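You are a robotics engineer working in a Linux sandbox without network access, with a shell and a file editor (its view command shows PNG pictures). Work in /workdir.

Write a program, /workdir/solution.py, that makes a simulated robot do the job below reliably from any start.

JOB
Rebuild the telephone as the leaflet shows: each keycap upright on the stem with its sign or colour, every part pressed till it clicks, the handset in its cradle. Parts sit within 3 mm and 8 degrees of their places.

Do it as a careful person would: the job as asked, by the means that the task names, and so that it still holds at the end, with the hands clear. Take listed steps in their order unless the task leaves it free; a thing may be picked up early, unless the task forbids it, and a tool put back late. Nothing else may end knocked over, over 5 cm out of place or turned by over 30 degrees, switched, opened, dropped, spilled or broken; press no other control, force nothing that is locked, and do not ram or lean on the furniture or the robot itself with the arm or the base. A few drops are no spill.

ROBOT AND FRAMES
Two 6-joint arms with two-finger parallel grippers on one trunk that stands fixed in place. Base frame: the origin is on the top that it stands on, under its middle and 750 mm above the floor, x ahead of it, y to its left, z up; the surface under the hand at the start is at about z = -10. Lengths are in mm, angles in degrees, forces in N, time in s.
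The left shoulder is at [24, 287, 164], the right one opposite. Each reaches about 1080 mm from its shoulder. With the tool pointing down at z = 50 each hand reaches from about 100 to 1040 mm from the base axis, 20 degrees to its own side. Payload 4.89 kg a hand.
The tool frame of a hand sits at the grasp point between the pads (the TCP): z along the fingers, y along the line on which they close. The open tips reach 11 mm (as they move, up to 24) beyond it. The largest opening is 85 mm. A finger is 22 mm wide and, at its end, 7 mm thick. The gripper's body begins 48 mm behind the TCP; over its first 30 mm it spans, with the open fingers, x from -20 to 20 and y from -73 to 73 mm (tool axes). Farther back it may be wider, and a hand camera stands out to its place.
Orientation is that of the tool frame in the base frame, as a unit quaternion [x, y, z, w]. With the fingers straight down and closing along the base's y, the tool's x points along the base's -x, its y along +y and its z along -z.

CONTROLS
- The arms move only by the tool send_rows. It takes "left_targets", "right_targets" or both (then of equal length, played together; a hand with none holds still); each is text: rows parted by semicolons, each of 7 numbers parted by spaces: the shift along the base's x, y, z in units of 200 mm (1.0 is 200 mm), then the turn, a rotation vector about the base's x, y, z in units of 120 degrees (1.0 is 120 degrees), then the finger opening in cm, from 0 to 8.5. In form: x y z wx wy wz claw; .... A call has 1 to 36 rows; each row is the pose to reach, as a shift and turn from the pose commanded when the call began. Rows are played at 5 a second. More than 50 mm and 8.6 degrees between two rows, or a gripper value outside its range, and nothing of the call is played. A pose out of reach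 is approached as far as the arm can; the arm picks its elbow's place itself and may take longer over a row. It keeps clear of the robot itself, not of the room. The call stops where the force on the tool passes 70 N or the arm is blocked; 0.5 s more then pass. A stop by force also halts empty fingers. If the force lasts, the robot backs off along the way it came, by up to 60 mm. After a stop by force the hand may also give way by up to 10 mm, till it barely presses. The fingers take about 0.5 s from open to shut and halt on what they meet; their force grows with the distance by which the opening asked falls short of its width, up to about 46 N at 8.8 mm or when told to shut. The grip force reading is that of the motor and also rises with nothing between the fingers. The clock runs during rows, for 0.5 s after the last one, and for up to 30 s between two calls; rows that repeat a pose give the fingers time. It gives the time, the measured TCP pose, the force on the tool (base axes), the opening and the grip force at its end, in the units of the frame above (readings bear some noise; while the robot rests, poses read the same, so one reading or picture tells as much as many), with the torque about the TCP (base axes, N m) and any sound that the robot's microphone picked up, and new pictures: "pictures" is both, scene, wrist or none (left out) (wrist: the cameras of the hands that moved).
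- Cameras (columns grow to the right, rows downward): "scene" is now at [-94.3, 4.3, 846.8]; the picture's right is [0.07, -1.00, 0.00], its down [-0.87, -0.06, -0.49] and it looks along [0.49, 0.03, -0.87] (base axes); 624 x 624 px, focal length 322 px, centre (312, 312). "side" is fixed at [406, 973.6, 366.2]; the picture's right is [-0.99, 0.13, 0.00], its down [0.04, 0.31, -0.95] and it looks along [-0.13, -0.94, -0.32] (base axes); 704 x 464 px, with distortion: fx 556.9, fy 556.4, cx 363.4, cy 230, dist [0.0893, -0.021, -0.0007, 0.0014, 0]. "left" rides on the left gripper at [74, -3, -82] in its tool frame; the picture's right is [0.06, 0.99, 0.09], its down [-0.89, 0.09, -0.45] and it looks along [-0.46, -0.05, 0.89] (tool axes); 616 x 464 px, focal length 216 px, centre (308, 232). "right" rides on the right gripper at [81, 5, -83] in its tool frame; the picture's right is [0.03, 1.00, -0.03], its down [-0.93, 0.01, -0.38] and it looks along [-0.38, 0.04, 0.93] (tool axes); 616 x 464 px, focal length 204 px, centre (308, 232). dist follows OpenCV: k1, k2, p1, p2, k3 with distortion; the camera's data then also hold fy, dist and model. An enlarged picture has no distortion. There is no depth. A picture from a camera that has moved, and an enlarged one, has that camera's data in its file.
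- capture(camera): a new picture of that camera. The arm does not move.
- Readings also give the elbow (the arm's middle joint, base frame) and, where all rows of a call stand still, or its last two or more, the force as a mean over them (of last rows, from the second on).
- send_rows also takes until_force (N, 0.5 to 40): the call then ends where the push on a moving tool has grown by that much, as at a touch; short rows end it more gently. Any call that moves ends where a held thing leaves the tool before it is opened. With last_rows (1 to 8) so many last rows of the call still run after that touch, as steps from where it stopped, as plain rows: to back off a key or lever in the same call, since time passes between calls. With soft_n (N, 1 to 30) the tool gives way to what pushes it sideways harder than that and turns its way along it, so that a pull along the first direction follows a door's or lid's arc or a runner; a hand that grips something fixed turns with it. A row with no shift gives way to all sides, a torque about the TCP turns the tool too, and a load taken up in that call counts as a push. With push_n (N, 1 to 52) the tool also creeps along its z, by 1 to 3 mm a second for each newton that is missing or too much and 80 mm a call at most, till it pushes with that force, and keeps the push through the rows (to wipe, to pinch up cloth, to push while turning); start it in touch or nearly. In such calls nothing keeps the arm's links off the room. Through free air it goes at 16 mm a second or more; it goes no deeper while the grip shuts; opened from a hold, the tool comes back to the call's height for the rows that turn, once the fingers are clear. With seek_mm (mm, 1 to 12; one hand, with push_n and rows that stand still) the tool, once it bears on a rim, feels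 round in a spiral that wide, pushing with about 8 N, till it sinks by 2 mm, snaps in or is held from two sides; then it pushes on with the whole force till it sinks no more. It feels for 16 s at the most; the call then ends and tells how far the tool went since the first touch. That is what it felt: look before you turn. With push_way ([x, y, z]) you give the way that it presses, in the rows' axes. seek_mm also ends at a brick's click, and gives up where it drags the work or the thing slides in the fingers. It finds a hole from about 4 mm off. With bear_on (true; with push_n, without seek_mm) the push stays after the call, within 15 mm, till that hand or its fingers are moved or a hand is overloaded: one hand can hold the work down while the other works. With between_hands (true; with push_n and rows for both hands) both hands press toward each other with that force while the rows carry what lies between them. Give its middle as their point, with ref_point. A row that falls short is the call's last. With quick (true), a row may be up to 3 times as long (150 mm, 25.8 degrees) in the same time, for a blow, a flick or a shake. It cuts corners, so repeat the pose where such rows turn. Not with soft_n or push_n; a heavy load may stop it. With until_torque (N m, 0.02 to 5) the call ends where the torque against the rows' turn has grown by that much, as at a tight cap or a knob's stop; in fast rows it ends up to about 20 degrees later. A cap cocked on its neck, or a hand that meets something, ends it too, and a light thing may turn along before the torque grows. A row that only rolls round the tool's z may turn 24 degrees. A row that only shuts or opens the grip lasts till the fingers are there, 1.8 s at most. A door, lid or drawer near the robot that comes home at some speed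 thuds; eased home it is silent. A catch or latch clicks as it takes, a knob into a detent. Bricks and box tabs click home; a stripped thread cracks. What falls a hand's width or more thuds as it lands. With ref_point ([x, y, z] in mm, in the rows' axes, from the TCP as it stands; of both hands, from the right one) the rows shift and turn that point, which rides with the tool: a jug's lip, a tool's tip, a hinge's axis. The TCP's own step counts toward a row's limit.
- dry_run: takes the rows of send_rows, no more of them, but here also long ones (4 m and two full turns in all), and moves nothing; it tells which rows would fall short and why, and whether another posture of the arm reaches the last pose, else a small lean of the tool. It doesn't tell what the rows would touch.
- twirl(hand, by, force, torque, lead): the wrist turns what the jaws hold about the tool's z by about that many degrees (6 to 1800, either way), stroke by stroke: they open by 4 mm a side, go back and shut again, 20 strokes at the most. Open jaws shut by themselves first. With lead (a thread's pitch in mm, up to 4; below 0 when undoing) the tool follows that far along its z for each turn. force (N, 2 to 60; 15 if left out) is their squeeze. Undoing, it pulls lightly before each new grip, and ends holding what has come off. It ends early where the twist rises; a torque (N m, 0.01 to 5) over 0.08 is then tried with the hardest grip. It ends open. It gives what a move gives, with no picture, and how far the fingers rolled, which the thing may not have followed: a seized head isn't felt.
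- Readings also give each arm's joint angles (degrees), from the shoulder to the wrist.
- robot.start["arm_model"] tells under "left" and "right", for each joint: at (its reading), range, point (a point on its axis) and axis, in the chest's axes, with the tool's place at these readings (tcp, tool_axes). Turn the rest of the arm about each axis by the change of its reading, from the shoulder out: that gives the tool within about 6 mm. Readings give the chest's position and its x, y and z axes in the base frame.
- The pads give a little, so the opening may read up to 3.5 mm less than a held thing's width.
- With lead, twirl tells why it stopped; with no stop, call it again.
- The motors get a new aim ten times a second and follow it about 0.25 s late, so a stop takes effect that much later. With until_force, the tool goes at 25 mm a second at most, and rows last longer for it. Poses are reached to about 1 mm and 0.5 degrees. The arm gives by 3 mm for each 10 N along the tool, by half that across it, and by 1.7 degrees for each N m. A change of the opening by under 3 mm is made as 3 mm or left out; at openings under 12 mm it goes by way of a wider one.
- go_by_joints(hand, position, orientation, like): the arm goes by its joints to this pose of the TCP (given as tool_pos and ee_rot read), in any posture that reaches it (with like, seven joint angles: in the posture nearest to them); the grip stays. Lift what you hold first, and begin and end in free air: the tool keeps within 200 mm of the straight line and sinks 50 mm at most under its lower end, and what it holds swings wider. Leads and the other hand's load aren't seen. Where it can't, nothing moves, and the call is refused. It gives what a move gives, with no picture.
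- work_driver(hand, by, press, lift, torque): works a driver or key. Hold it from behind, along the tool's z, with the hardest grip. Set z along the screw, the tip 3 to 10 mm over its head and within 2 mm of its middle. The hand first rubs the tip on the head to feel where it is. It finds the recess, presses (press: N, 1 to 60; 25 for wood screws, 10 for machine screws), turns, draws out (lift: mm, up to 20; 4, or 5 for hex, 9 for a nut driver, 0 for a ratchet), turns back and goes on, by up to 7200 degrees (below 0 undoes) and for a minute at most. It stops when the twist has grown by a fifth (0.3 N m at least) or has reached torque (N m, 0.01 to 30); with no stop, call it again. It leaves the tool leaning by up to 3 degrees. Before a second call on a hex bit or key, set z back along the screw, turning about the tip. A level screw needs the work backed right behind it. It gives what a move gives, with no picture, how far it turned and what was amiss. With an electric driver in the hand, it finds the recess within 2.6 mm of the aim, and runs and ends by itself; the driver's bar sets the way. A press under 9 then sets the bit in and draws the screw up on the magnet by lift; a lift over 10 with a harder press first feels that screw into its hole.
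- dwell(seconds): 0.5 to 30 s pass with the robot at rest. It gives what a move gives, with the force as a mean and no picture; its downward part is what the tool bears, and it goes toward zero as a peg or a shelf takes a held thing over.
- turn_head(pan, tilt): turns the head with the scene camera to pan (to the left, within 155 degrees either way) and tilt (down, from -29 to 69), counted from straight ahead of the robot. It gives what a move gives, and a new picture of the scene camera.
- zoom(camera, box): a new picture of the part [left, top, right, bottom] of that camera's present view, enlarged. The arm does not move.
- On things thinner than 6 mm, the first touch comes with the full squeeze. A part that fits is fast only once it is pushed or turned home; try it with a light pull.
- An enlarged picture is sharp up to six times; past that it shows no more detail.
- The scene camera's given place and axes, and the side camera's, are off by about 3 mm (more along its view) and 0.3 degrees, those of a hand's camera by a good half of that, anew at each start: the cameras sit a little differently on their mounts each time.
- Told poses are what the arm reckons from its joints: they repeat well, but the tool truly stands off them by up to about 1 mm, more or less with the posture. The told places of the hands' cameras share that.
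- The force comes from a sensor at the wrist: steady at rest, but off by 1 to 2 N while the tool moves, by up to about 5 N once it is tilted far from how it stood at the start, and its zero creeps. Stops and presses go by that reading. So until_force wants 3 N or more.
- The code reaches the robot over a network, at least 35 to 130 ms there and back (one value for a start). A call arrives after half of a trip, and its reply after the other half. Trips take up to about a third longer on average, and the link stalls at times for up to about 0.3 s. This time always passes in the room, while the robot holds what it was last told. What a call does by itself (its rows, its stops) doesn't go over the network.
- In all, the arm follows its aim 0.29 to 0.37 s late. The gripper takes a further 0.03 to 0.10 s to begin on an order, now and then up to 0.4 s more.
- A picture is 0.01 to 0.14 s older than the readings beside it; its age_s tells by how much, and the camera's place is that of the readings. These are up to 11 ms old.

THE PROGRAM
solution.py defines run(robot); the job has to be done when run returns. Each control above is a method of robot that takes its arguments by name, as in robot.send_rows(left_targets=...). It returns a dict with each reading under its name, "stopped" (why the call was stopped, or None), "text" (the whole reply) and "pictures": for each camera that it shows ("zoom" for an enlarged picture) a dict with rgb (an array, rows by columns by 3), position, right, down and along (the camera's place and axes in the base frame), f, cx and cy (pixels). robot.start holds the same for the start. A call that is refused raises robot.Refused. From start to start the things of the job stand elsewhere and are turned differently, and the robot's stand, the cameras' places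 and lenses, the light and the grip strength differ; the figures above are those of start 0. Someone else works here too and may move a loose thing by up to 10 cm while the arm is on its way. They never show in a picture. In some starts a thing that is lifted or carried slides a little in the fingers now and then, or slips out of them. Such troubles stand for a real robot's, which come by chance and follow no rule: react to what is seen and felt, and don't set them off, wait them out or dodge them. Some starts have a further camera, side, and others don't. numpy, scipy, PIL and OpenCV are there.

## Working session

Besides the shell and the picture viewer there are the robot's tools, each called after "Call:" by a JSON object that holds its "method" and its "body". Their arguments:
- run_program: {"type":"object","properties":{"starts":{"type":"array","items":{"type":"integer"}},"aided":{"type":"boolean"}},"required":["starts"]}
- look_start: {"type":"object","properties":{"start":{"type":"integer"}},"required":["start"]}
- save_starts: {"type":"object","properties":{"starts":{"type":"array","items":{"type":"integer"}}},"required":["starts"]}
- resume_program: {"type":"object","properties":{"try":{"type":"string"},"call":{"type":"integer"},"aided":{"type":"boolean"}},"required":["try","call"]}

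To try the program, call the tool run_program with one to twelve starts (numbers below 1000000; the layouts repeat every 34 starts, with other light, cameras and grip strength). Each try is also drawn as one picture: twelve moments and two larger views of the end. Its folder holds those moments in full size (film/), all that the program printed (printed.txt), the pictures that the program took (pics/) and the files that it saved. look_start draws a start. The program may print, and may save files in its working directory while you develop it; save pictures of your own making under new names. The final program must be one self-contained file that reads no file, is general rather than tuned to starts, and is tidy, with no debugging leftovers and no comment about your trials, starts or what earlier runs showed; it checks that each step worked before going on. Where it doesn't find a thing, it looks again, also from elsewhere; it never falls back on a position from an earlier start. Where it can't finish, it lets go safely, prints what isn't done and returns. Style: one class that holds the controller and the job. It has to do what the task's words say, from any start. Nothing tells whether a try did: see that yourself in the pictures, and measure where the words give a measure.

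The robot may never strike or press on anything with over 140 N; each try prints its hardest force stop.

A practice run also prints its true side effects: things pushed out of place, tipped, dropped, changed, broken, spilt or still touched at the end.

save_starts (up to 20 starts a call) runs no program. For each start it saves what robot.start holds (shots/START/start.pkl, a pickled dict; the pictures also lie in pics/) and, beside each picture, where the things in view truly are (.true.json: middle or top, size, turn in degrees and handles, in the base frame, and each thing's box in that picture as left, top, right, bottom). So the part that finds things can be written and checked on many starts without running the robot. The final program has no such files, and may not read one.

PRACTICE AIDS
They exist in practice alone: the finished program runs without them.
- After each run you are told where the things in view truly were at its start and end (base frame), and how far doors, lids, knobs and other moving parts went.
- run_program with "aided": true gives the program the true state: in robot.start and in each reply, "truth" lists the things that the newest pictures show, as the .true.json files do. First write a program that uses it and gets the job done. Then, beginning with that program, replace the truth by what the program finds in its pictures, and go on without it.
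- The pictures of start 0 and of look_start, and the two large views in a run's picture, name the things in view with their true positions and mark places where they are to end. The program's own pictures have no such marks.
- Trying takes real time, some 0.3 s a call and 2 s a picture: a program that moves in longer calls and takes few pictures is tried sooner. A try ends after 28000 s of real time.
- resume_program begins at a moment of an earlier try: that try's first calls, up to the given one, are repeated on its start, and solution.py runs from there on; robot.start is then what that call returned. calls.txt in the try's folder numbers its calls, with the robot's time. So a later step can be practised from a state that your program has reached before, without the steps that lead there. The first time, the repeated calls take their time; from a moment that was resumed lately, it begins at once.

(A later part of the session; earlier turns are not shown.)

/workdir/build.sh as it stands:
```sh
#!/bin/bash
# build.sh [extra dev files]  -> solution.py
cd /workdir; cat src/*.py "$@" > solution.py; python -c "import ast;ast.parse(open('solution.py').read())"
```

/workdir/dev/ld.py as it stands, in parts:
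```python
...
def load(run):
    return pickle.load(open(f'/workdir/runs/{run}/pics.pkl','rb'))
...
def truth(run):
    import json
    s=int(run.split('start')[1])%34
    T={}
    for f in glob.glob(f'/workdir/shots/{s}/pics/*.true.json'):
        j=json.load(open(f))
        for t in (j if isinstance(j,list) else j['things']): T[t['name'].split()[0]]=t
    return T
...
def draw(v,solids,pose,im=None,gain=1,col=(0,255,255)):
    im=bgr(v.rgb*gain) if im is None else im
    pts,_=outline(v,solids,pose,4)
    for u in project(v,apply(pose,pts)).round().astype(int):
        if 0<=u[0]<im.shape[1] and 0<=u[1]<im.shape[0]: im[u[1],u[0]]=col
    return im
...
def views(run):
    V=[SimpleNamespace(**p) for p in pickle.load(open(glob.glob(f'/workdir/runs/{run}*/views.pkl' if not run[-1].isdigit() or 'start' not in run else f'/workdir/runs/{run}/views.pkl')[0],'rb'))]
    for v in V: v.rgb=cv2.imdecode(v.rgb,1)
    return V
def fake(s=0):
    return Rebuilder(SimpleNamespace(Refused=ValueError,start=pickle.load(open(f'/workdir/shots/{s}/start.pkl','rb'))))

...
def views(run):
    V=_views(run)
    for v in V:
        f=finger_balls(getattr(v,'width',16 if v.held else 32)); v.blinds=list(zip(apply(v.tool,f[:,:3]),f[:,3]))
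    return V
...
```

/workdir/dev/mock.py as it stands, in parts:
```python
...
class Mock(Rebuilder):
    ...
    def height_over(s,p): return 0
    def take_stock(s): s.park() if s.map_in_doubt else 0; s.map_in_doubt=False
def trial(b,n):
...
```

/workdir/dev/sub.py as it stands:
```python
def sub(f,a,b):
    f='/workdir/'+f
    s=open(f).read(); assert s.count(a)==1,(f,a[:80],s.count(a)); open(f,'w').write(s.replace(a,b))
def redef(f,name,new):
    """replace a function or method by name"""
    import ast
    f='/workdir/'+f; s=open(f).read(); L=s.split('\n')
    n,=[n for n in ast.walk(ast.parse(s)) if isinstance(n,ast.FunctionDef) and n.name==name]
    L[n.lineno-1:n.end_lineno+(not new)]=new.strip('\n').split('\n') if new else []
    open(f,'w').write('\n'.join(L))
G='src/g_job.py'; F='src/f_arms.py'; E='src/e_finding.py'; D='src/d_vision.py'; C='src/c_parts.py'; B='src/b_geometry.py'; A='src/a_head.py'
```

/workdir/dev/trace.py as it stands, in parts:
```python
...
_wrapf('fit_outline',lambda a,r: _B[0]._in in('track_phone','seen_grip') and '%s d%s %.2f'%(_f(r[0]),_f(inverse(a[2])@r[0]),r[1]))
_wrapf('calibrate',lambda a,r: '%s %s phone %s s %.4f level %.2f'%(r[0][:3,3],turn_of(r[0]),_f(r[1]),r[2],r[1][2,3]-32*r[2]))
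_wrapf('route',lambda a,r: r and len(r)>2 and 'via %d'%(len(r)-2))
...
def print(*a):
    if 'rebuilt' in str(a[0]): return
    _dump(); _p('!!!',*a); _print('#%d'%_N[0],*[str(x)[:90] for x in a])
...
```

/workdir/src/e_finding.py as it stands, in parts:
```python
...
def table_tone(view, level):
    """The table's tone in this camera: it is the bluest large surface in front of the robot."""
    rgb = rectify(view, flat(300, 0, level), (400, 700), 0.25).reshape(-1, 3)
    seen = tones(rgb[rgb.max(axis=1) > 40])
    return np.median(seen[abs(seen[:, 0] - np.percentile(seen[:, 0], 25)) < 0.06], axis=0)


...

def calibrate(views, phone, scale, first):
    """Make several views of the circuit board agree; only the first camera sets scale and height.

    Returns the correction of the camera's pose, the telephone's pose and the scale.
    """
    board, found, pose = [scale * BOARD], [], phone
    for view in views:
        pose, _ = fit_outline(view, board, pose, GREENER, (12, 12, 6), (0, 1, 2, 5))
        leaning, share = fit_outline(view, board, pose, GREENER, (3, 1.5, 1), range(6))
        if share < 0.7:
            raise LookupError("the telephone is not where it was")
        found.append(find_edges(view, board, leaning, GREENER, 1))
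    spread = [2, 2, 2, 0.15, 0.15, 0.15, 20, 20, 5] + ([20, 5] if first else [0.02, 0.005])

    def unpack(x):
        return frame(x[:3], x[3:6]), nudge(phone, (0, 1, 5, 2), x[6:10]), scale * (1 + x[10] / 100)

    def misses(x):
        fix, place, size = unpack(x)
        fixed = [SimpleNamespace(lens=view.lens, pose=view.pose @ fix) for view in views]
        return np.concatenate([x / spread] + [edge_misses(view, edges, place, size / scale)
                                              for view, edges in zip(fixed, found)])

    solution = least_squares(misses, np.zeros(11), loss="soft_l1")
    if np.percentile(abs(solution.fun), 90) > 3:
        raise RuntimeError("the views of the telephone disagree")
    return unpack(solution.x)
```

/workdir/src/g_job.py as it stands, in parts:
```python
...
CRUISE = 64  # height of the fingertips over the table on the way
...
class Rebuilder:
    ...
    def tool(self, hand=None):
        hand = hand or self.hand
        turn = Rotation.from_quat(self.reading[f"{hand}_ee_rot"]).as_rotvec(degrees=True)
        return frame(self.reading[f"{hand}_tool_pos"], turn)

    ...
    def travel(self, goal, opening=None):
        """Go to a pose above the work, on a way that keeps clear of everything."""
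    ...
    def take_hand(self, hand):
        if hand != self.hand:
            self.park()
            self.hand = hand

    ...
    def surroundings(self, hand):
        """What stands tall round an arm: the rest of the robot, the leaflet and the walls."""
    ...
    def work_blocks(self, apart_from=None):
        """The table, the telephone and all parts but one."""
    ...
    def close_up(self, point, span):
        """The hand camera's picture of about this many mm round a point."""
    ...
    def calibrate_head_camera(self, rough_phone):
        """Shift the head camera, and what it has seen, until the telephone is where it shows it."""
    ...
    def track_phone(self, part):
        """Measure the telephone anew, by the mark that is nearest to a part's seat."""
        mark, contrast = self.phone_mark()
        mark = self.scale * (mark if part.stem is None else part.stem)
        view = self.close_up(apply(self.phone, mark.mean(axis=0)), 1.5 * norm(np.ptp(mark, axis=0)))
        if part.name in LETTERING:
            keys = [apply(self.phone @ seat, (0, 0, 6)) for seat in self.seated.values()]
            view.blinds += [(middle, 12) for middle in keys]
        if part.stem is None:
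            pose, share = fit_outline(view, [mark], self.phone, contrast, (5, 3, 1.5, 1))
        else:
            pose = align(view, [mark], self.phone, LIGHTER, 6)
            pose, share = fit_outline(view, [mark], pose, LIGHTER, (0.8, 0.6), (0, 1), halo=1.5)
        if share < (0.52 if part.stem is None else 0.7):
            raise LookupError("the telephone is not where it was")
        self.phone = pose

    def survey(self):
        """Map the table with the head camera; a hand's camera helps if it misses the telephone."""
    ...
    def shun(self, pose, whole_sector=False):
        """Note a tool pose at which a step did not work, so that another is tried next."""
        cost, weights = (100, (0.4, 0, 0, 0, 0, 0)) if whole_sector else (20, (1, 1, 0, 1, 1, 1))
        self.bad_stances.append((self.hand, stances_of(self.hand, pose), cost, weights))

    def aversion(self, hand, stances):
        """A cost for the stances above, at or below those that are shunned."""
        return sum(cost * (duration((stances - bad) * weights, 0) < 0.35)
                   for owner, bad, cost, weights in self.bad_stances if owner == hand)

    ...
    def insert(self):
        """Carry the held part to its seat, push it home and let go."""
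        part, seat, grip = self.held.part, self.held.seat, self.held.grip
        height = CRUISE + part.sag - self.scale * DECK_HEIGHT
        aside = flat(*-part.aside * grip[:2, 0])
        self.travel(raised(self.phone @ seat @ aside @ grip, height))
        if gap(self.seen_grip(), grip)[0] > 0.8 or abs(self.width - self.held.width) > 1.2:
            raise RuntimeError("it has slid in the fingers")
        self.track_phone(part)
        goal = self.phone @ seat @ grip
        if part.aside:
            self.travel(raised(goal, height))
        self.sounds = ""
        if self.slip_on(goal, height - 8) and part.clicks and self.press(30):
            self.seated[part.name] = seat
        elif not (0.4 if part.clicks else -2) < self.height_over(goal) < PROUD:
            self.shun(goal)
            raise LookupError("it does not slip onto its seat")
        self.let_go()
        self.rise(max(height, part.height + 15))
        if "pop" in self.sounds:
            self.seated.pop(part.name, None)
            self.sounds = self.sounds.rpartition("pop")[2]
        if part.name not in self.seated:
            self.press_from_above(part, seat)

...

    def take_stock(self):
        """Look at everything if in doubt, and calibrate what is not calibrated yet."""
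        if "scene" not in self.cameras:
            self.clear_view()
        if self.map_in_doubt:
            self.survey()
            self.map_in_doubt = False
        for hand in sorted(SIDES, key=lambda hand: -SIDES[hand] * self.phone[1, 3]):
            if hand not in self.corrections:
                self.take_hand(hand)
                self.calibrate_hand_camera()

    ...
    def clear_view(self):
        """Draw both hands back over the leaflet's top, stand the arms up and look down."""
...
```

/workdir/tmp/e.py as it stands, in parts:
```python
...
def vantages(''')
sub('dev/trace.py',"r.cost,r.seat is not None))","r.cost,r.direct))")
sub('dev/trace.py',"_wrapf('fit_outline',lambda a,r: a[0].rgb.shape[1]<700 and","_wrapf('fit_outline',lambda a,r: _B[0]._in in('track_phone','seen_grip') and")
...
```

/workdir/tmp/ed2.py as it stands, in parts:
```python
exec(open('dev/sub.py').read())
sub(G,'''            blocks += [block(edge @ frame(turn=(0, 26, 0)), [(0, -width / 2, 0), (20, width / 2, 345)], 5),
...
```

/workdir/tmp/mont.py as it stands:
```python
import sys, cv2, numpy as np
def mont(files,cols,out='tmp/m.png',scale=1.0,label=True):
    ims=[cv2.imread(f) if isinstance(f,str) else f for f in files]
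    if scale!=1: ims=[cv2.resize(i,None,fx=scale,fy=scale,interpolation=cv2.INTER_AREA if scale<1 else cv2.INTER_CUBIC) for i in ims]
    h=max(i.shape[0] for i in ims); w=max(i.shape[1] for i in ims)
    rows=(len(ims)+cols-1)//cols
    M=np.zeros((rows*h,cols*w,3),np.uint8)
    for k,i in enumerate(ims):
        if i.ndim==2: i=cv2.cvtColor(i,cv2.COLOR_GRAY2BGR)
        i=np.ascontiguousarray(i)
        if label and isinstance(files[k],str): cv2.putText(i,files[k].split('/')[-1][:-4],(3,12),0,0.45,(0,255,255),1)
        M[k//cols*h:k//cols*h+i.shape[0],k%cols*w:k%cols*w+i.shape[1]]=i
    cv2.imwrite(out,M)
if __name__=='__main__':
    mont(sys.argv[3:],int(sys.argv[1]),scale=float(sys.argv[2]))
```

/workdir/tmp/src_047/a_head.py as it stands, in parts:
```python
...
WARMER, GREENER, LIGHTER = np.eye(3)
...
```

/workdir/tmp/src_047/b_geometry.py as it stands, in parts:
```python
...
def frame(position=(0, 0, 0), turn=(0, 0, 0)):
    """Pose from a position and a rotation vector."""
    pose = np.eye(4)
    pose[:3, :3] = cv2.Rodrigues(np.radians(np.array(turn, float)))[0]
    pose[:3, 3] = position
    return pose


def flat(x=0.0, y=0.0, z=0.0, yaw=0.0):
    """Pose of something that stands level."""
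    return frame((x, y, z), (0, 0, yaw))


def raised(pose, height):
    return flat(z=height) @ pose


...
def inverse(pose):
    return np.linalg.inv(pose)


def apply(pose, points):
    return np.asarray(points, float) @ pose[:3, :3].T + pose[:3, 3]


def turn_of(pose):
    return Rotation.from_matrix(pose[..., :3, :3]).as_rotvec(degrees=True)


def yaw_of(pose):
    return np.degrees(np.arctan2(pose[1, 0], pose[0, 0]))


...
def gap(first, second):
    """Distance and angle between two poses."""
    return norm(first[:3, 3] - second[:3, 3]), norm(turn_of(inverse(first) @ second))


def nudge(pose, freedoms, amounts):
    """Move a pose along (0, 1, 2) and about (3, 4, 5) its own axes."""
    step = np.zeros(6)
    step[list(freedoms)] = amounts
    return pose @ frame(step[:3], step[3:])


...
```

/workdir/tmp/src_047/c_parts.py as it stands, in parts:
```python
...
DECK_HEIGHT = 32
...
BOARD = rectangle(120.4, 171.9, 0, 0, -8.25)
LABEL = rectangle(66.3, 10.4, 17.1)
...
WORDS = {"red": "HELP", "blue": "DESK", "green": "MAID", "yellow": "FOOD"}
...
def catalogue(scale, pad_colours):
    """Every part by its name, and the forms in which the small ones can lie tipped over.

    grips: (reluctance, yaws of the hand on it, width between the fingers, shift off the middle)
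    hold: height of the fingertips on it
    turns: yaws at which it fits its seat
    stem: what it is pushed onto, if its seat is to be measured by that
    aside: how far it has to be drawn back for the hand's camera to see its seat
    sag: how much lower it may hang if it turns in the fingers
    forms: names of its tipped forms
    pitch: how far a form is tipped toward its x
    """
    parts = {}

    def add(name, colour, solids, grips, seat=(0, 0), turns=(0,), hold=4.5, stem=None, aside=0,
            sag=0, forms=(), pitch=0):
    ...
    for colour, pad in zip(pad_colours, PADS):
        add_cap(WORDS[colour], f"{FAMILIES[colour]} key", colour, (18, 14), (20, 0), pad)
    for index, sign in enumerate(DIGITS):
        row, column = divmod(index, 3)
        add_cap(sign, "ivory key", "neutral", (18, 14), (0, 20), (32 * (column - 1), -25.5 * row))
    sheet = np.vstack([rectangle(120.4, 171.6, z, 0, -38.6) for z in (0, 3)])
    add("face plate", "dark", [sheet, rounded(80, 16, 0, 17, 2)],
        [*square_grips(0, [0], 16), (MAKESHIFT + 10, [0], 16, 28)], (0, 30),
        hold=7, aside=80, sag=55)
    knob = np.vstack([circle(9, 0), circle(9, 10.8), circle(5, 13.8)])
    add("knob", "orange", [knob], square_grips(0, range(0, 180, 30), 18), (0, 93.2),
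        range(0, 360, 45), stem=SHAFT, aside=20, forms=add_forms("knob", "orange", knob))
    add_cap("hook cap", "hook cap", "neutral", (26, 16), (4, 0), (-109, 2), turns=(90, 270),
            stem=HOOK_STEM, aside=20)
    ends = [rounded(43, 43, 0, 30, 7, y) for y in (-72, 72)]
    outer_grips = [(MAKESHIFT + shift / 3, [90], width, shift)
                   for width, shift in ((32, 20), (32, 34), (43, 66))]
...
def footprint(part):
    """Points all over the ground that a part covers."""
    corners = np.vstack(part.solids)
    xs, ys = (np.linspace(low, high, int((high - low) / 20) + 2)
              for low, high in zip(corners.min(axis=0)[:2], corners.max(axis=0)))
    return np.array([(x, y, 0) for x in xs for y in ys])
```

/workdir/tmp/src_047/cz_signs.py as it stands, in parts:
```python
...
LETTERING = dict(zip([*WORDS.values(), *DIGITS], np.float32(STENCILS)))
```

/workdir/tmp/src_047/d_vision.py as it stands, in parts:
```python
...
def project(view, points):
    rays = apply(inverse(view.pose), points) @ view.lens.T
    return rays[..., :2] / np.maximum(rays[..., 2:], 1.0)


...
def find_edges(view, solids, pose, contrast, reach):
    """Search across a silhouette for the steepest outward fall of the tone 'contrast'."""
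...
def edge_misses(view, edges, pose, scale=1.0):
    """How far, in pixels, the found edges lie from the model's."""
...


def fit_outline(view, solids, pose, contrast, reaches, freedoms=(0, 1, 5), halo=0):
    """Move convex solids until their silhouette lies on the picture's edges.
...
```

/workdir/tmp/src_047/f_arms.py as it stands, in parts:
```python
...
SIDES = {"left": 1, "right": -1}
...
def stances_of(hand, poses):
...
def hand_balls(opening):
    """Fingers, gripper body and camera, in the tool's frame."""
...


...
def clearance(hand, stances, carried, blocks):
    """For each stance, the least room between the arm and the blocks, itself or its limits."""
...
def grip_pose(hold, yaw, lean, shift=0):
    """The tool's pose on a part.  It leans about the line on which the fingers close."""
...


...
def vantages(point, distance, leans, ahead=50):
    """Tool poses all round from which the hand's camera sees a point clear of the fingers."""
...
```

View /workdir/tmp/m.png

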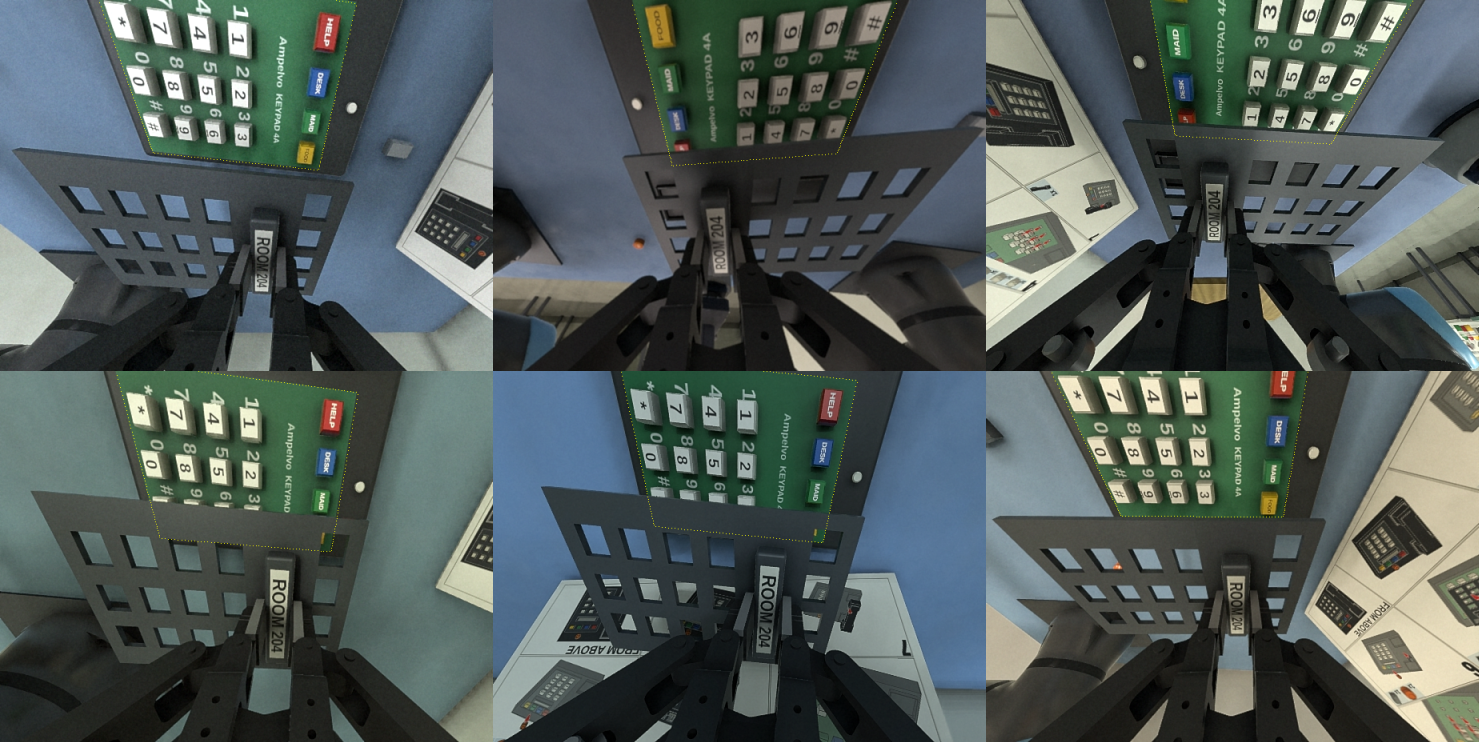

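```bash
cd /workdir && export OMP_NUM_THREADS=1 OPENBLAS_NUM_THREADS=1 && for r in runs/051* runs/046*; do echo $(basename $r) $(grep ' calibrate ' $r/log.txt | sed 's/calibrate//; s/\] \[[^]]*\] phone ([^)]*)/]/'); done; python - <<'E'
exec(open('/workdir/dev/ld.py').read())
V=views('051_start356')
C=[v for v in V if v.tag=='calibrate_hand_camera']
ims=[]
for v in C:
    p,_=fit_outline(v,[0.967*BOARD],v.phone,GREENER,(12,12,6),(0,1,2,5)); p,s=fit_outline(v,[0.967*BOARD],p,GREENER,(3,1.5,1),range(6))
    print(v.hand,v.tool[:3,3].round(),stances_of(v.hand,v.tool)[0,3:].round(),p[:3,3],round(yaw_of(p),1),round(s,2))
    ims.append(draw(v,[0.967*BOARD],p,gain=1.3))
mont(ims[1:5],4,scale=0.6)
E
```

```text
051_start347 [-4.1 -1.45 -2.76] s 1.0751 level -6.20 [-2.08 -0.23 3.51] s 1.0751 level -6.21
051_start348 [-2.58 2.96 1.84] s 1.0644 level -7.97 [ 0.38 -0.14 1.53] s 1.0644 level -7.96
051_start349 [-0.67 1.45 -3. ] s 1.0005 level -0.97 [-0.02 0.37 -1.88] s 1.0005 level -1.00
051_start350 [-1.37 2.32 -3.24] s 1.0270 level -2.64 [-3.55 -0.12 -1.05] s 1.0270 level -2.66
051_start351 [-0.92 0.38 1.05] s 0.9823 level -7.49 [-1.61 1.45 -0.5 ] s 0.9823 level -7.49
051_start352 [-1.79 1.65 -0.42] s 1.0147 level -0.53 [ 1.64 -0.42 -1.16] s 1.0147 level -0.54
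051_start353 [-0.09 1.26 0.44] s 1.0645 level -8.21 [ 0.22 -0.61 1.27] s 1.0645 level -8.20
051_start354 [-2.19 0.91 -0.05] s 1.0207 level -5.18 [-2.28 0.29 -3.31] s 1.0207 level -5.19
051_start355 [-2.35 1.16 -1.31] s 0.9958 level -0.77 [-2.56 -0.95 2.15] s 0.9958 level -0.77
051_start356 [ 2.07 -1.98 4.64] s 0.9616 level -4.52 [-1.09 1.03 1.31] s 0.9616 level -2.83
051_start357 [-0.95 1.48 -0.61] s 0.9478 level -4.90 [-0.07 1.17 2.8 ] s 0.9478 level -5.02
051_start358 [-0.26 0.69 -0.32] s 1.0184 level -0.43 [-0.18 -0.68 -0.54] s 1.0184 level -0.46
046_start340 [ 0.34 0.96 -3.54] s 0.9972 level -9.14 [-3.86 -0.59 -1.73] s 0.9972 level -9.15
046_start341 [-3. 0.83 0.02] s 0.9420 level -6.79 [0.74 1.13 0.28] s 0.9420 level -6.79
046_start342 [-0.84 -0.07 -0.11] s 0.9324 level -4.14 [-0.33 -1.56 -0.53] s 0.9324 level -4.13
046_start343 [-6.28 -0.64 -0.28] s 0.9533 level -3.68 [-1.89 -1.09 0.34] s 0.9533 level -3.69
046_start344 [-1.05 0.92 2.85] s 1.0363 level -4.34 [-0.89 -0.92 -2.07] s 1.0363 level -4.33
046_start345 [ 0.22 -0.63 -0.89] s 0.9484 level -4.77 [-1.52 -0.36 1.58] s 0.9484 level -4.78
046_start346 [-1.22 1.8 -3.04] s 0.9338 level -1.81 [-0.02 1.59 1.1 ] s 0.9338 level -1.82
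046_start359 [-0.8 0.93 -3.29] s 0.9247 level -0.20 [ 0.29 -0.67 -2.75] s 0.9247 level -0.21
046_start363 [-3.65 1.9 -1.9 ] s 0.9860 level -6.52 [-1.26 1.3 -1.26] s 0.9860 level -6.54
046_start370 [-1.61 -0.68 -0.7 ] s 1.0238 level -5.70 [-0.61 0.36 -2.32] s 1.0238 level -5.66
left [122.  61. 277.] [ -0.   0. -76.] [158.14  93.66  30.69] -179.5 1.0
left [122.  61. 277.] [ -0.   0. -76.] [157.87  93.69  29.17] -179.5 1.0
left [121.  61. 132.] [  0.  -0. -76.] [157.34  93.82  29.83] -179.5 1.0
left [155.  99. 152.] [-25.   3.   6.] [155.61  92.39  29.38] -179.6 1.0
left [192. 131. 132.] [ 0. -0. 85.] [159.08  90.65  30.06] -179.6 0.99
right [207.  87. 276.] [ -0.  -0. -74.] [156.56  94.3   30.07] -179.5 1.0
right [207.  87. 276.] [ -0.  -0. -74.] [156.4   94.18  27.33] -179.5 1.0
right [206.  87. 132.] [ -0.  -0. -74.] [156.62  93.99  27.8 ] -179.6 1.0
right [156.  98. 152.] [-25.  -3.  -5.] [156.73  92.32  26.96] -179.5 1.0
right [115. 125. 131.] [-0. -0. 80.] [159.29  91.07  27.73] -179.6 1.0
```

View /workdir/tmp/m.png

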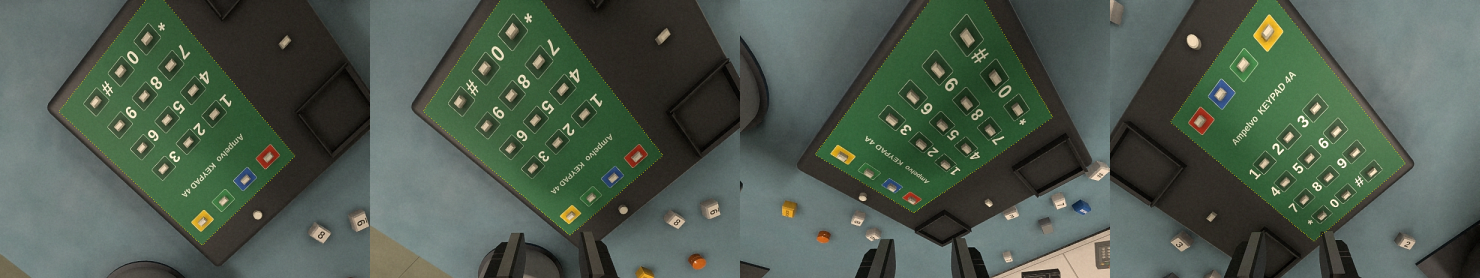

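```bash
cd /workdir && export OMP_NUM_THREADS=1 OPENBLAS_NUM_THREADS=1 && cat > tmp/e2.py <<'E'
exec(open('/workdir/dev/ld.py').read())
out={}
for r in sorted(glob.glob('/workdir/runs/0[45][0-9]_*/views.pkl')):
    r=r.split('/')[-2]
    if r[:3] not in('046','051'): continue
    V=views(r); C=[v for v in V if v.tag=='calibrate_hand_camera']
    if len(C)!=10: print('skip',r,len(C)); continue
    ser=[]
    for S in (C[1:5],C[6:10]):
        pose=S[0].phone; board=[S[0].scale*BOARD]; L=[]
        for v in S:
            pose,_=fit_outline(v,board,pose,GREENER,(12,12,6),(0,1,2,5))
            le,sh=fit_outline(v,board,pose,GREENER,(3,1.5,1),range(6))
            e=find_edges(v,board,le,GREENER,1); e.points=e.points/S[0].scale
            L.append((SimpleNamespace(lens=v.lens,pose=v.pose),e))
        ser.append(L)
    out[r]=dict(ser=ser,phone=C[1].phone,scale=C[1].scale,truth=C[0].truth)
pickle.dump(out,open('/workdir/tmp/cal.pkl','wb'))
print(C[0].truth['telephone'],C[0].truth['one'])
E
python tmp/e2.py
```

```text
{'name': 'telephone base', 'centre': [383.0, -83.0, 19.0], 'size': [214.0, 219.0, 41.0], 'yaw': -94.0, 'tilt': 0, 'foot_top_z': [-1.0, 40.0]} {'name': 'one keycap', 'centre': [170.0, -56.0, 5.0], 'size': [18.0, 14.0, 13.0], 'yaw': -66.0, 'tilt': 0, 'foot_top_z': [-1.0, 12.0]}
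```

```bash
cd /workdir && export OMP_NUM_THREADS=1 OPENBLAS_NUM_THREADS=1 && cat > tmp/e3.py <<'E'
exec(open('/workdir/dev/ld.py').read())
D=pickle.load(open('/workdir/tmp/cal.pkl','rb'))
def solve(series,phone,scale,sig=0,rot=0.15,w=1):
    n=len(series); per=9+(12 if sig else 0)
    spread=np.array([20,5]+([2,2,2,rot,rot,rot,20,20,5]+([sig]*12 if sig else []))*n)
    def misses(x):
        out=[w*x/spread]
        for L,y in zip(series,x[2:].reshape(n,-1)):
            place=nudge(phone,(0,1,5,2),[*y[6:9],x[0]])
            for k,(v,e) in enumerate(L):
                p=v.pose@frame(y[:3],y[3:6])
                if sig: p=frame(y[9+3*k:12+3*k])@p
                out.append(edge_misses(SimpleNamespace(lens=v.lens,pose=p),e,place,scale*(1+x[1]/100)))
        return np.concatenate(out)
    x=least_squares(misses,np.zeros(len(spread)),loss='soft_l1').x
    s=scale*(1+x[1]/100); return s,phone[2,3]+x[0]-32*s
R={}
for r,d in D.items():
    T=d['truth']; t=T['telephone']; s=(t['size'][0]+t['size'][1])/425
    k=T['one']; lv=np.mean([t['foot_top_z'][0],t['foot_top_z'][1]-40*s,t['centre'][2]-20*s,k['centre'][2]-6.25*s,k['foot_top_z'][1]-12.5*s])
    for name,a in dict(first=dict(series=d['ser'][:1]),second=dict(series=d['ser'][1:]),joint=dict(series=d['ser']),firstN=dict(series=d['ser'][:1],sig=0.2),jointN=dict(series=d['ser'],sig=0.2),jointN1=dict(series=d['ser'],sig=0.1)).items():
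        ss,ll=solve(phone=d['phone'],scale=d['scale'],**a); R.setdefault(name,[]).append(((ss-s)*100,ll-lv))
for n,v in R.items():
    v=np.array(v); print(n,'scale%',v[:,0].mean().round(2),v[:,0].std().round(2),'level',v[:,1].mean().round(2),v[:,1].std().round(2),v[:,1].round(1))
E
python tmp/e3.py
```

```text
first scale% -0.02 0.16 level 0.15 0.58 [ 0.6  0.  -0.2  0.2  0.2  0.   0.7  0.8  0.  -0.6 -0.3 -1.   1.   1.   0.2 -0.4  0.3  0.3  0.1 -1.1  1.   0.6]
second scale% -0.1 0.16 level 0.07 0.63 [-0.   0.2  0.5 -0.2  0.6 -0.7  0.   0.3 -0.8  0.7 -0.5  0.2 -0.3 -0.   0.2 -0.8  1.1  0.1  0.1  1.9 -0.4 -0.6]
joint scale% -0.06 0.11 level 0.11 0.35 [ 0.3  0.1  0.2 -0.   0.4 -0.4  0.3  0.5 -0.5  0.1 -0.4 -0.5  0.3  0.4  0.2 -0.5  0.7  0.2  0.1  0.5  0.3  0. ]
firstN scale% -0.08 0.15 level 0.18 0.54 [ 0.6  0.1 -0.4  0.3  0.5 -0.1  0.4  0.6 -0.1 -0.3 -0.1 -1.   1.   0.8  0.2 -0.5  0.6  0.5  0.2 -1.   0.8  0.7]
jointN scale% -0.11 0.11 level 0.2 0.39 [ 0.5  0.2  0.1  0.3  0.6 -0.3  0.1  0.5 -0.6  0.2 -0.1 -0.4  0.1  0.5  0.2 -0.5  1.1  0.4  0.4  0.7  0.4  0.2]
jointN1 scale% -0.1 0.11 level 0.19 0.44 [ 0.6  0.2  0.2  0.2  0.6 -0.3  0.2  0.6 -0.7  0.3 -0.2 -0.7  0.1  0.6  0.2 -0.5  1.1  0.3  0.3  0.6  0.5  0.2]
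```

```bash
cd /workdir && export OMP_NUM_THREADS=1 OPENBLAS_NUM_THREADS=1 && grep -n "edge_misses\|calibrate" src/*.py dev/mock.py dev/trace.py | cut -c1-170 && python - <<'E'
exec(open('dev/sub.py').read())
redef(E,'calibrate','''
def board_edges(views, phone, scale):
    """Each of these views, with the edges of the circuit board that it shows."""
    board, found = [scale * BOARD], []
    for view in views:
        phone, _ = fit_outline(view, board, phone, GREENER, (12, 12, 6), (0, 1, 2, 5))
        leaning, share = fit_outline(view, board, phone, GREENER, (3, 1.5, 1), range(6))
        if share < 0.7:
            raise LookupError("the telephone is not where it was")
        found.append((view, find_edges(view, board, leaning, GREENER, 1)))
    return found


def calibrate(cameras, phone, scale):
    """Make all views of the board's edges, which come in a list for each camera, agree.

    Returns the corrections of the cameras' poses, the telephone's pose and the scale.
    """
    spread = [20, 5] + [2, 2, 2, 0.15, 0.15, 0.15, 20, 20, 5] * len(cameras)

    def unpack(x):
        rise, growth, rows = x[0], x[1], x[2:].reshape(len(cameras), -1)
        places = [nudge(phone, (0, 1, 5, 2), [*row[6:], rise]) for row in rows]
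        return [frame(row[:3], row[3:6]) for row in rows], places, scale * (1 + growth / 100)

    def misses(x):
        fixes, places, size = unpack(x)
        terms = [x / spread]
        for sightings, fix, place in zip(cameras, fixes, places):
            for view, edges in sightings:
                fixed = SimpleNamespace(lens=view.lens, pose=view.pose @ fix)
                terms.append(edge_misses(fixed, edges, place, size / scale))
        return np.concatenate(terms)

    solution = least_squares(misses, np.zeros(len(spread)), loss="soft_l1")
    if np.percentile(abs(solution.fun), 95) > 4:
        raise LookupError("the views of the telephone disagree")
    corrections, poses, scale = unpack(solution.x)
    return corrections, poses[-1], scale
''')
redef(G,'calibrate_hand_camera','''
    def look_round_phone(self, hand):
        """The board's edges as a hand's camera sees them from several sides, heights and leans."""
        self.take_hand(hand)
        centre = apply(self.phone, self.scale * BOARD.mean(axis=0))
        blocks = self.surroundings(hand) + self.work_blocks()
        views, stops = [], []
        for roll, distance, lean in ((-80, 250, 0), (-80, 105, 0), (0, 115, -25), (80, 105, 0)):
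            poses = vantages(centre, distance, [lean])
            stances = stances_of(hand, poses)
            cramped = np.maximum(10 - clearance(hand, stances, hand_balls(32), blocks), 0)
            costs = abs(stances[:, 5] - roll) + 100 * cramped + self.aversion(hand, stances)
            self.travel(poses[costs.argmin()], 32)
            if not views:
                self.table_tones[hand] = table_tone(self.close_up(centre, np.inf), self.level)
            views.append(self.close_up(centre, 240))
            stops.append(self.aim)
        try:
            return board_edges(views, self.phone, self.scale)
        except LookupError:
            for pose in stops:
                self.shun(pose)
            raise

    def calibrate_cameras(self):
        """Make all cameras agree on the telephone, which gives its scale and the table's height."""
        hands = sorted(SIDES, key=lambda hand: -SIDES[hand] * self.phone[1, 3])
        sightings, rough = [self.look_round_phone(hand) for hand in hands], self.phone
        corrections, self.phone, self.scale = calibrate(sightings, rough, self.scale)
        self.corrections = dict(zip(hands, corrections))
        self.level = self.phone[2, 3] - self.scale * DECK_HEIGHT
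        self.parts = catalogue(self.scale, self.pad_colours)
        self.calibrate_head_camera(rough)
''')
redef(G,'take_stock','''
    def take_stock(self):
        """Look at everything if in doubt, and calibrate the cameras if that is not done yet."""
        if "scene" not in self.cameras:
            self.clear_view()
        if self.map_in_doubt:
            self.survey()
            self.map_in_doubt = False
        if not self.corrections:
            self.calibrate_cameras()
''')
sub(E,"    corrections, poses, scale = unpack(solution.x)\n    return corrections, poses[-1], scale","    corrections, poses, true_scale = unpack(solution.x)\n    return corrections, poses[-1], true_scale")
sub('dev/trace.py',"%(r[0][:3,3],turn_of(r[0]),","%(r[0][0][:3,3],r[0][1][:3,3],")
sub('dev/trace.py',"calibrate_hand_camera","look_round_phone")
E
cat > tmp/e4.py <<'E'
exec(open('/workdir/dev/ld.py').read())
D=pickle.load(open('/workdir/tmp/cal.pkl','rb'))
ls=least_squares; S=[]
def least_squares(*a,**k): S.append(ls(*a,**k)); return S[-1]
for r,d in D.items():
    for L in d['ser']:
        for v,e in L: e.points=e.points*d['scale']
    t=time.time(); c,p,s=calibrate(d['ser'],d['phone'],d['scale']); a=np.percentile(abs(S[-1].fun),95)
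    v,e=d['ser'][0][3]; v.pose=flat(4,4,0)@v.pose
    try: calibrate(d['ser'],d['phone'],d['scale'])
    except LookupError: pass
    print(r[-3:],'%.2f/%.1f'%(a,np.percentile(abs(S[-1].fun),95)),end='; ')
print(time.time()-t)
E
python tmp/e4.py
cat > tmp/e5.py <<'E'
exec(open('/workdir/dev/ld.py').read())
# how far inside the picture the mark's far edge lies / how much of it is hidden, by lean
for name,base in (('face plate',80),('face plate',60),('knob',20),('hook cap',20),('handset',50)):
  for k in (0,2.2):
    if (base==80)!=(k==0) and name=='face plate': continue
    row=[]
    for lean in (-30,-15,0,15,30):
        M=[];H=[]
        for st in range(0,24,2):
            b=fake(st)
            for hand,s,yaw in itertools.product(SIDES,(0.92,1.08),(0,180)):
                part=catalogue(s,list(WORDS))[name]; grip=grip_pose(part.hold,part.grips[0][1][0]+yaw,lean); seat=part.seats[0]
                tool=raised(seat@flat(*-base*(1+k*grip[2,0])*grip[:2,0])@grip,CRUISE+part.sag-s*32)
                v=b.cameras[hand]; v.pose=tool@b.mounts[hand]
                mark=s*(BOARD if name=='face plate' else LABEL if part.stem is None else part.stem)
                px=project(v,mark); M.append(np.sort(px[:,1])[:2].mean())
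                held=project(v,apply(tool@inverse(grip),np.vstack(part.solids))).astype(np.float32); hull=cv2.convexHull(held)
                if name=='face plate': H.append(np.sort(held[:4,1])[:2].mean()-M[-1])
                else: H.append(-max(cv2.pointPolygonTest(hull,p.tolist(),True) for p in px))
        row.append('%d: top %.0f free %.0f'%(lean,min(M),min(H)))
    print(name,base,k,' | '.join(row))
E
python tmp/e5.py
```

```text
src/a_head.py:4:the way.  Each hand camera is calibrated on the telephone's circuit board, and then measures every
src/d_vision.py:104:def edge_misses(view, edges, pose, scale=1.0):
src/d_vision.py:117:        return edge_misses(view, edges, nudge(pose, freedoms, x[1:])) + halo * np.tanh(x[0])
src/e_finding.py:280:def calibrate(views, phone, scale, first):
src/e_finding.py:300:        return np.concatenate([x / spread] + [edge_misses(view, edges, place, size / scale)
src/g_job.py:204:    def calibrate_hand_camera(self):
src/g_job.py:221:            correction, self.phone, self.scale = calibrate(views, rough, self.scale, first)
src/g_job.py:230:            self.calibrate_head_camera(rough)
src/g_job.py:232:    def calibrate_head_camera(self, rough_phone):
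src/g_job.py:708:        """Look at everything if in doubt, and calibrate what is not calibrated yet."""
src/g_job.py:717:                self.calibrate_hand_camera()
dev/trace.py:18:_wrapf('calibrate',lambda a,r: '%s %s phone %s s %.4f level %.2f'%(r[0][:3,3],turn_of(r[0]),_f(r[1]),r[2],r[1][2,3]-32*r[2]))
dev/trace.py:41:for _n in 'mount insert set_down calibrate_hand_camera search press_from_above park check_hold track_phone press stand_up slip_on put_phone_back lift'.spl
340 0.88/1.8; 341 0.65/1.9; 342 0.73/1.6; 343 0.57/1.6; 344 0.69/2.6; 345 0.57/3.0; 346 0.70/1.5; 359 0.58/1.6; 363 0.99/1.2; 370 0.73/3.3; 347 0.68/2.0; 348 0.99/3.4; 349 1.00/1.5; 350 0.93/1.9; 351 0.80/1.7; 352 0.59/1.6; 353 0.93/2.0; 354 0.61/3.2; 355 0.61/1.4; 356 1.03/4.7; 357 0.70/1.6; 358 0.73/1.8; 0.26245856285095215Traceback (most recent call last):
  File "/workdir/tmp/e5.py", line 10, in <module>
    b=fake(st)
  File "<string>", line 48, in fake
FileNotFoundError: [Errno 2] No such file or directory: '/workdir/shots/20/start.pkl'
```

```bash
cd /workdir && export OMP_NUM_THREADS=1 OPENBLAS_NUM_THREADS=1 && sed -i 's/95) > 4:/95) > 2.5:/' src/e_finding.py && ls shots | tr '\n' ' ' && sed -i 's/range(0,24,2)/range(0,20)/' tmp/e5.py && python tmp/e5.py
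```

```text
0 1 10 11 12 13 14 15 16 17 18 19 2 3 4 5 6 7 8 9 face plate 80 0 -30: top -297 free 217 | -15: top -129 free 154 | 0: top -19 free 102 | 15: top 59 free 60 | 30: top 119 free 29
face plate 60 2.2 -30: top 49 free 62 | -15: top 34 free 67 | 0: top 23 free 77 | 15: top 39 free 74 | 30: top 81 free 57
knob 20 0 -30: top 169 free 29 | -15: top 180 free 26 | 0: top 192 free 21 | 15: top 208 free 14 | 30: top 225 free 5
knob 20 2.2 -30: top 190 free 15 | -15: top 193 free 16 | 0: top 192 free 21 | 15: top 193 free 26 | 30: top 200 free 25
hook cap 20 0 -30: top 171 free 27 | -15: top 181 free 23 | 0: top 194 free 17 | 15: top 209 free 10 | 30: top 227 free 1
hook cap 20 2.2 -30: top 192 free 13 | -15: top 195 free 13 | 0: top 194 free 17 | 15: top 195 free 22 | 30: top 202 free 21
handset 50 0 -30: top 62 free -4 | -15: top 94 free 15 | 0: top 126 free 21 | 15: top 160 free 22 | 30: top 193 free 22
handset 50 2.2 -30: top 132 free -5 | -15: top 133 free 14 | 0: top 126 free 21 | 15: top 129 free 23 | 30: top 149 free 22
```

```bash
cd /workdir && export OMP_NUM_THREADS=1 OPENBLAS_NUM_THREADS=1 && python - <<'E'
exec(open('dev/sub.py').read())
sub(C,"hold=7, aside=80, sag=55","hold=7, aside=60, sag=55")
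sub(C,"    aside: how far it has to be drawn back for the hand's camera to see its seat","    aside: how far an upright hand has to draw it back for its camera to see the seat")
sub(G,"        aside = flat(*-part.aside * grip[:2, 0])\n","        aside = flat(*-part.aside * (1 + 2.2 * grip[2, 0]) * grip[:2, 0])\n")
sub(G,'''        if part.name in LETTERING:
            keys = [apply(self.phone @ seat, (0, 0, 6)) for seat in self.seated.values()]
            view.blinds += [(middle, 12) for middle in keys]
''','''        if contrast is GREENER:
            keys = [apply(self.phone @ seat, (0, 0, 6)) for seat in self.seated.values()]
            load = apply(self.tool() @ inverse(self.held.grip), footprint(part))
            view.blinds += [(middle, 12) for middle in (*keys, *load)]
''')
sub(G,"(0.52 if part.stem is None else 0.7)","(0.6 if part.stem is None else 0.7)")
E
for r in runs/051* runs/046*; do echo -n $(grep -A2 'track_phone \(handset\|knob\|hook\)' $r/log.txt | grep fit_outline | awk '{print $NF}') '| '; done; echo
cat > tmp/e6.py <<'E'
exec(open('/workdir/dev/ld.py').read())
out=[]
for r in ['051_start%d'%k for k in (347,349,351,353,355,357)]:
    for v in views(r):
        if v.tag=='track_phone' and v.held and v.held[0] in LETTERING:
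            P=catalogue(v.scale,list(WORDS)); part=P[v.held[0]]; base=list(v.blinds)
            keys=[apply(v.phone@P[n].seats[0],(0,0,6)) for n in v.seated]; load=apply(v.tool@inverse(v.held[1]),footprint(part)); R=[]
            for bl in (keys,[*keys,*load]):
                v.blinds=base+[(m,12) for m in bl]; R.append(fit_outline(v,[v.scale*BOARD],v.phone,GREENER,(5,3,1.5,1)))
            q=fit_outline(v,[v.scale*BOARD],R[1][0]@flat(2.5,2.5),GREENER,(5,3,1.5,1))
            out.append((gap(R[0][0],R[1][0])[0],gap(q[0],R[1][0])[0],R[0][1],R[1][1]))
out=np.array(out); print(len(out),out.max(0),out.min(0))
E
python tmp/e6.py
```

```text
1.00 0.86 1.00 | 0.98 0.98 1.00 | 1.00 1.00 1.00 | 1.00 1.00 1.00 | 1.00 1.00 1.00 | 1.00 1.00 1.00 | 1.00 0.91 1.00 | 1.00 1.00 1.00 | 1.00 1.00 1.00 | | 0.96 1.00 1.00 | 1.00 0.90 1.00 | 0.97 1.00 1.00 | 1.00 0.94 1.00 | 1.00 0.86 1.00 | 1.00 1.00 1.00 1.00 | 1.00 1.00 1.00 | 0.97 1.00 1.00 | 1.00 1.00 1.00 | 1.00 0.97 1.00 | 1.00 1.00 1.00 | | 
96 [0.87 0.06 1.   1.  ] [0.   0.   0.91 0.91]
```

```bash
cd /workdir && export OMP_NUM_THREADS=1 OPENBLAS_NUM_THREADS=1 && echo 'print(np.sort(out[:,0])[::-1][:12])' >> tmp/e6.py && python tmp/e6.py; ./build.sh dev/trace.py; awk 'length>100' src/*.py
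```

```text
96 [0.87 0.06 1.   1.  ] [0.   0.   0.91 0.91]
[0.87 0.21 0.16 0.09 0.07 0.06 0.06 0.05 0.05 0.04 0.04 0.04]
```

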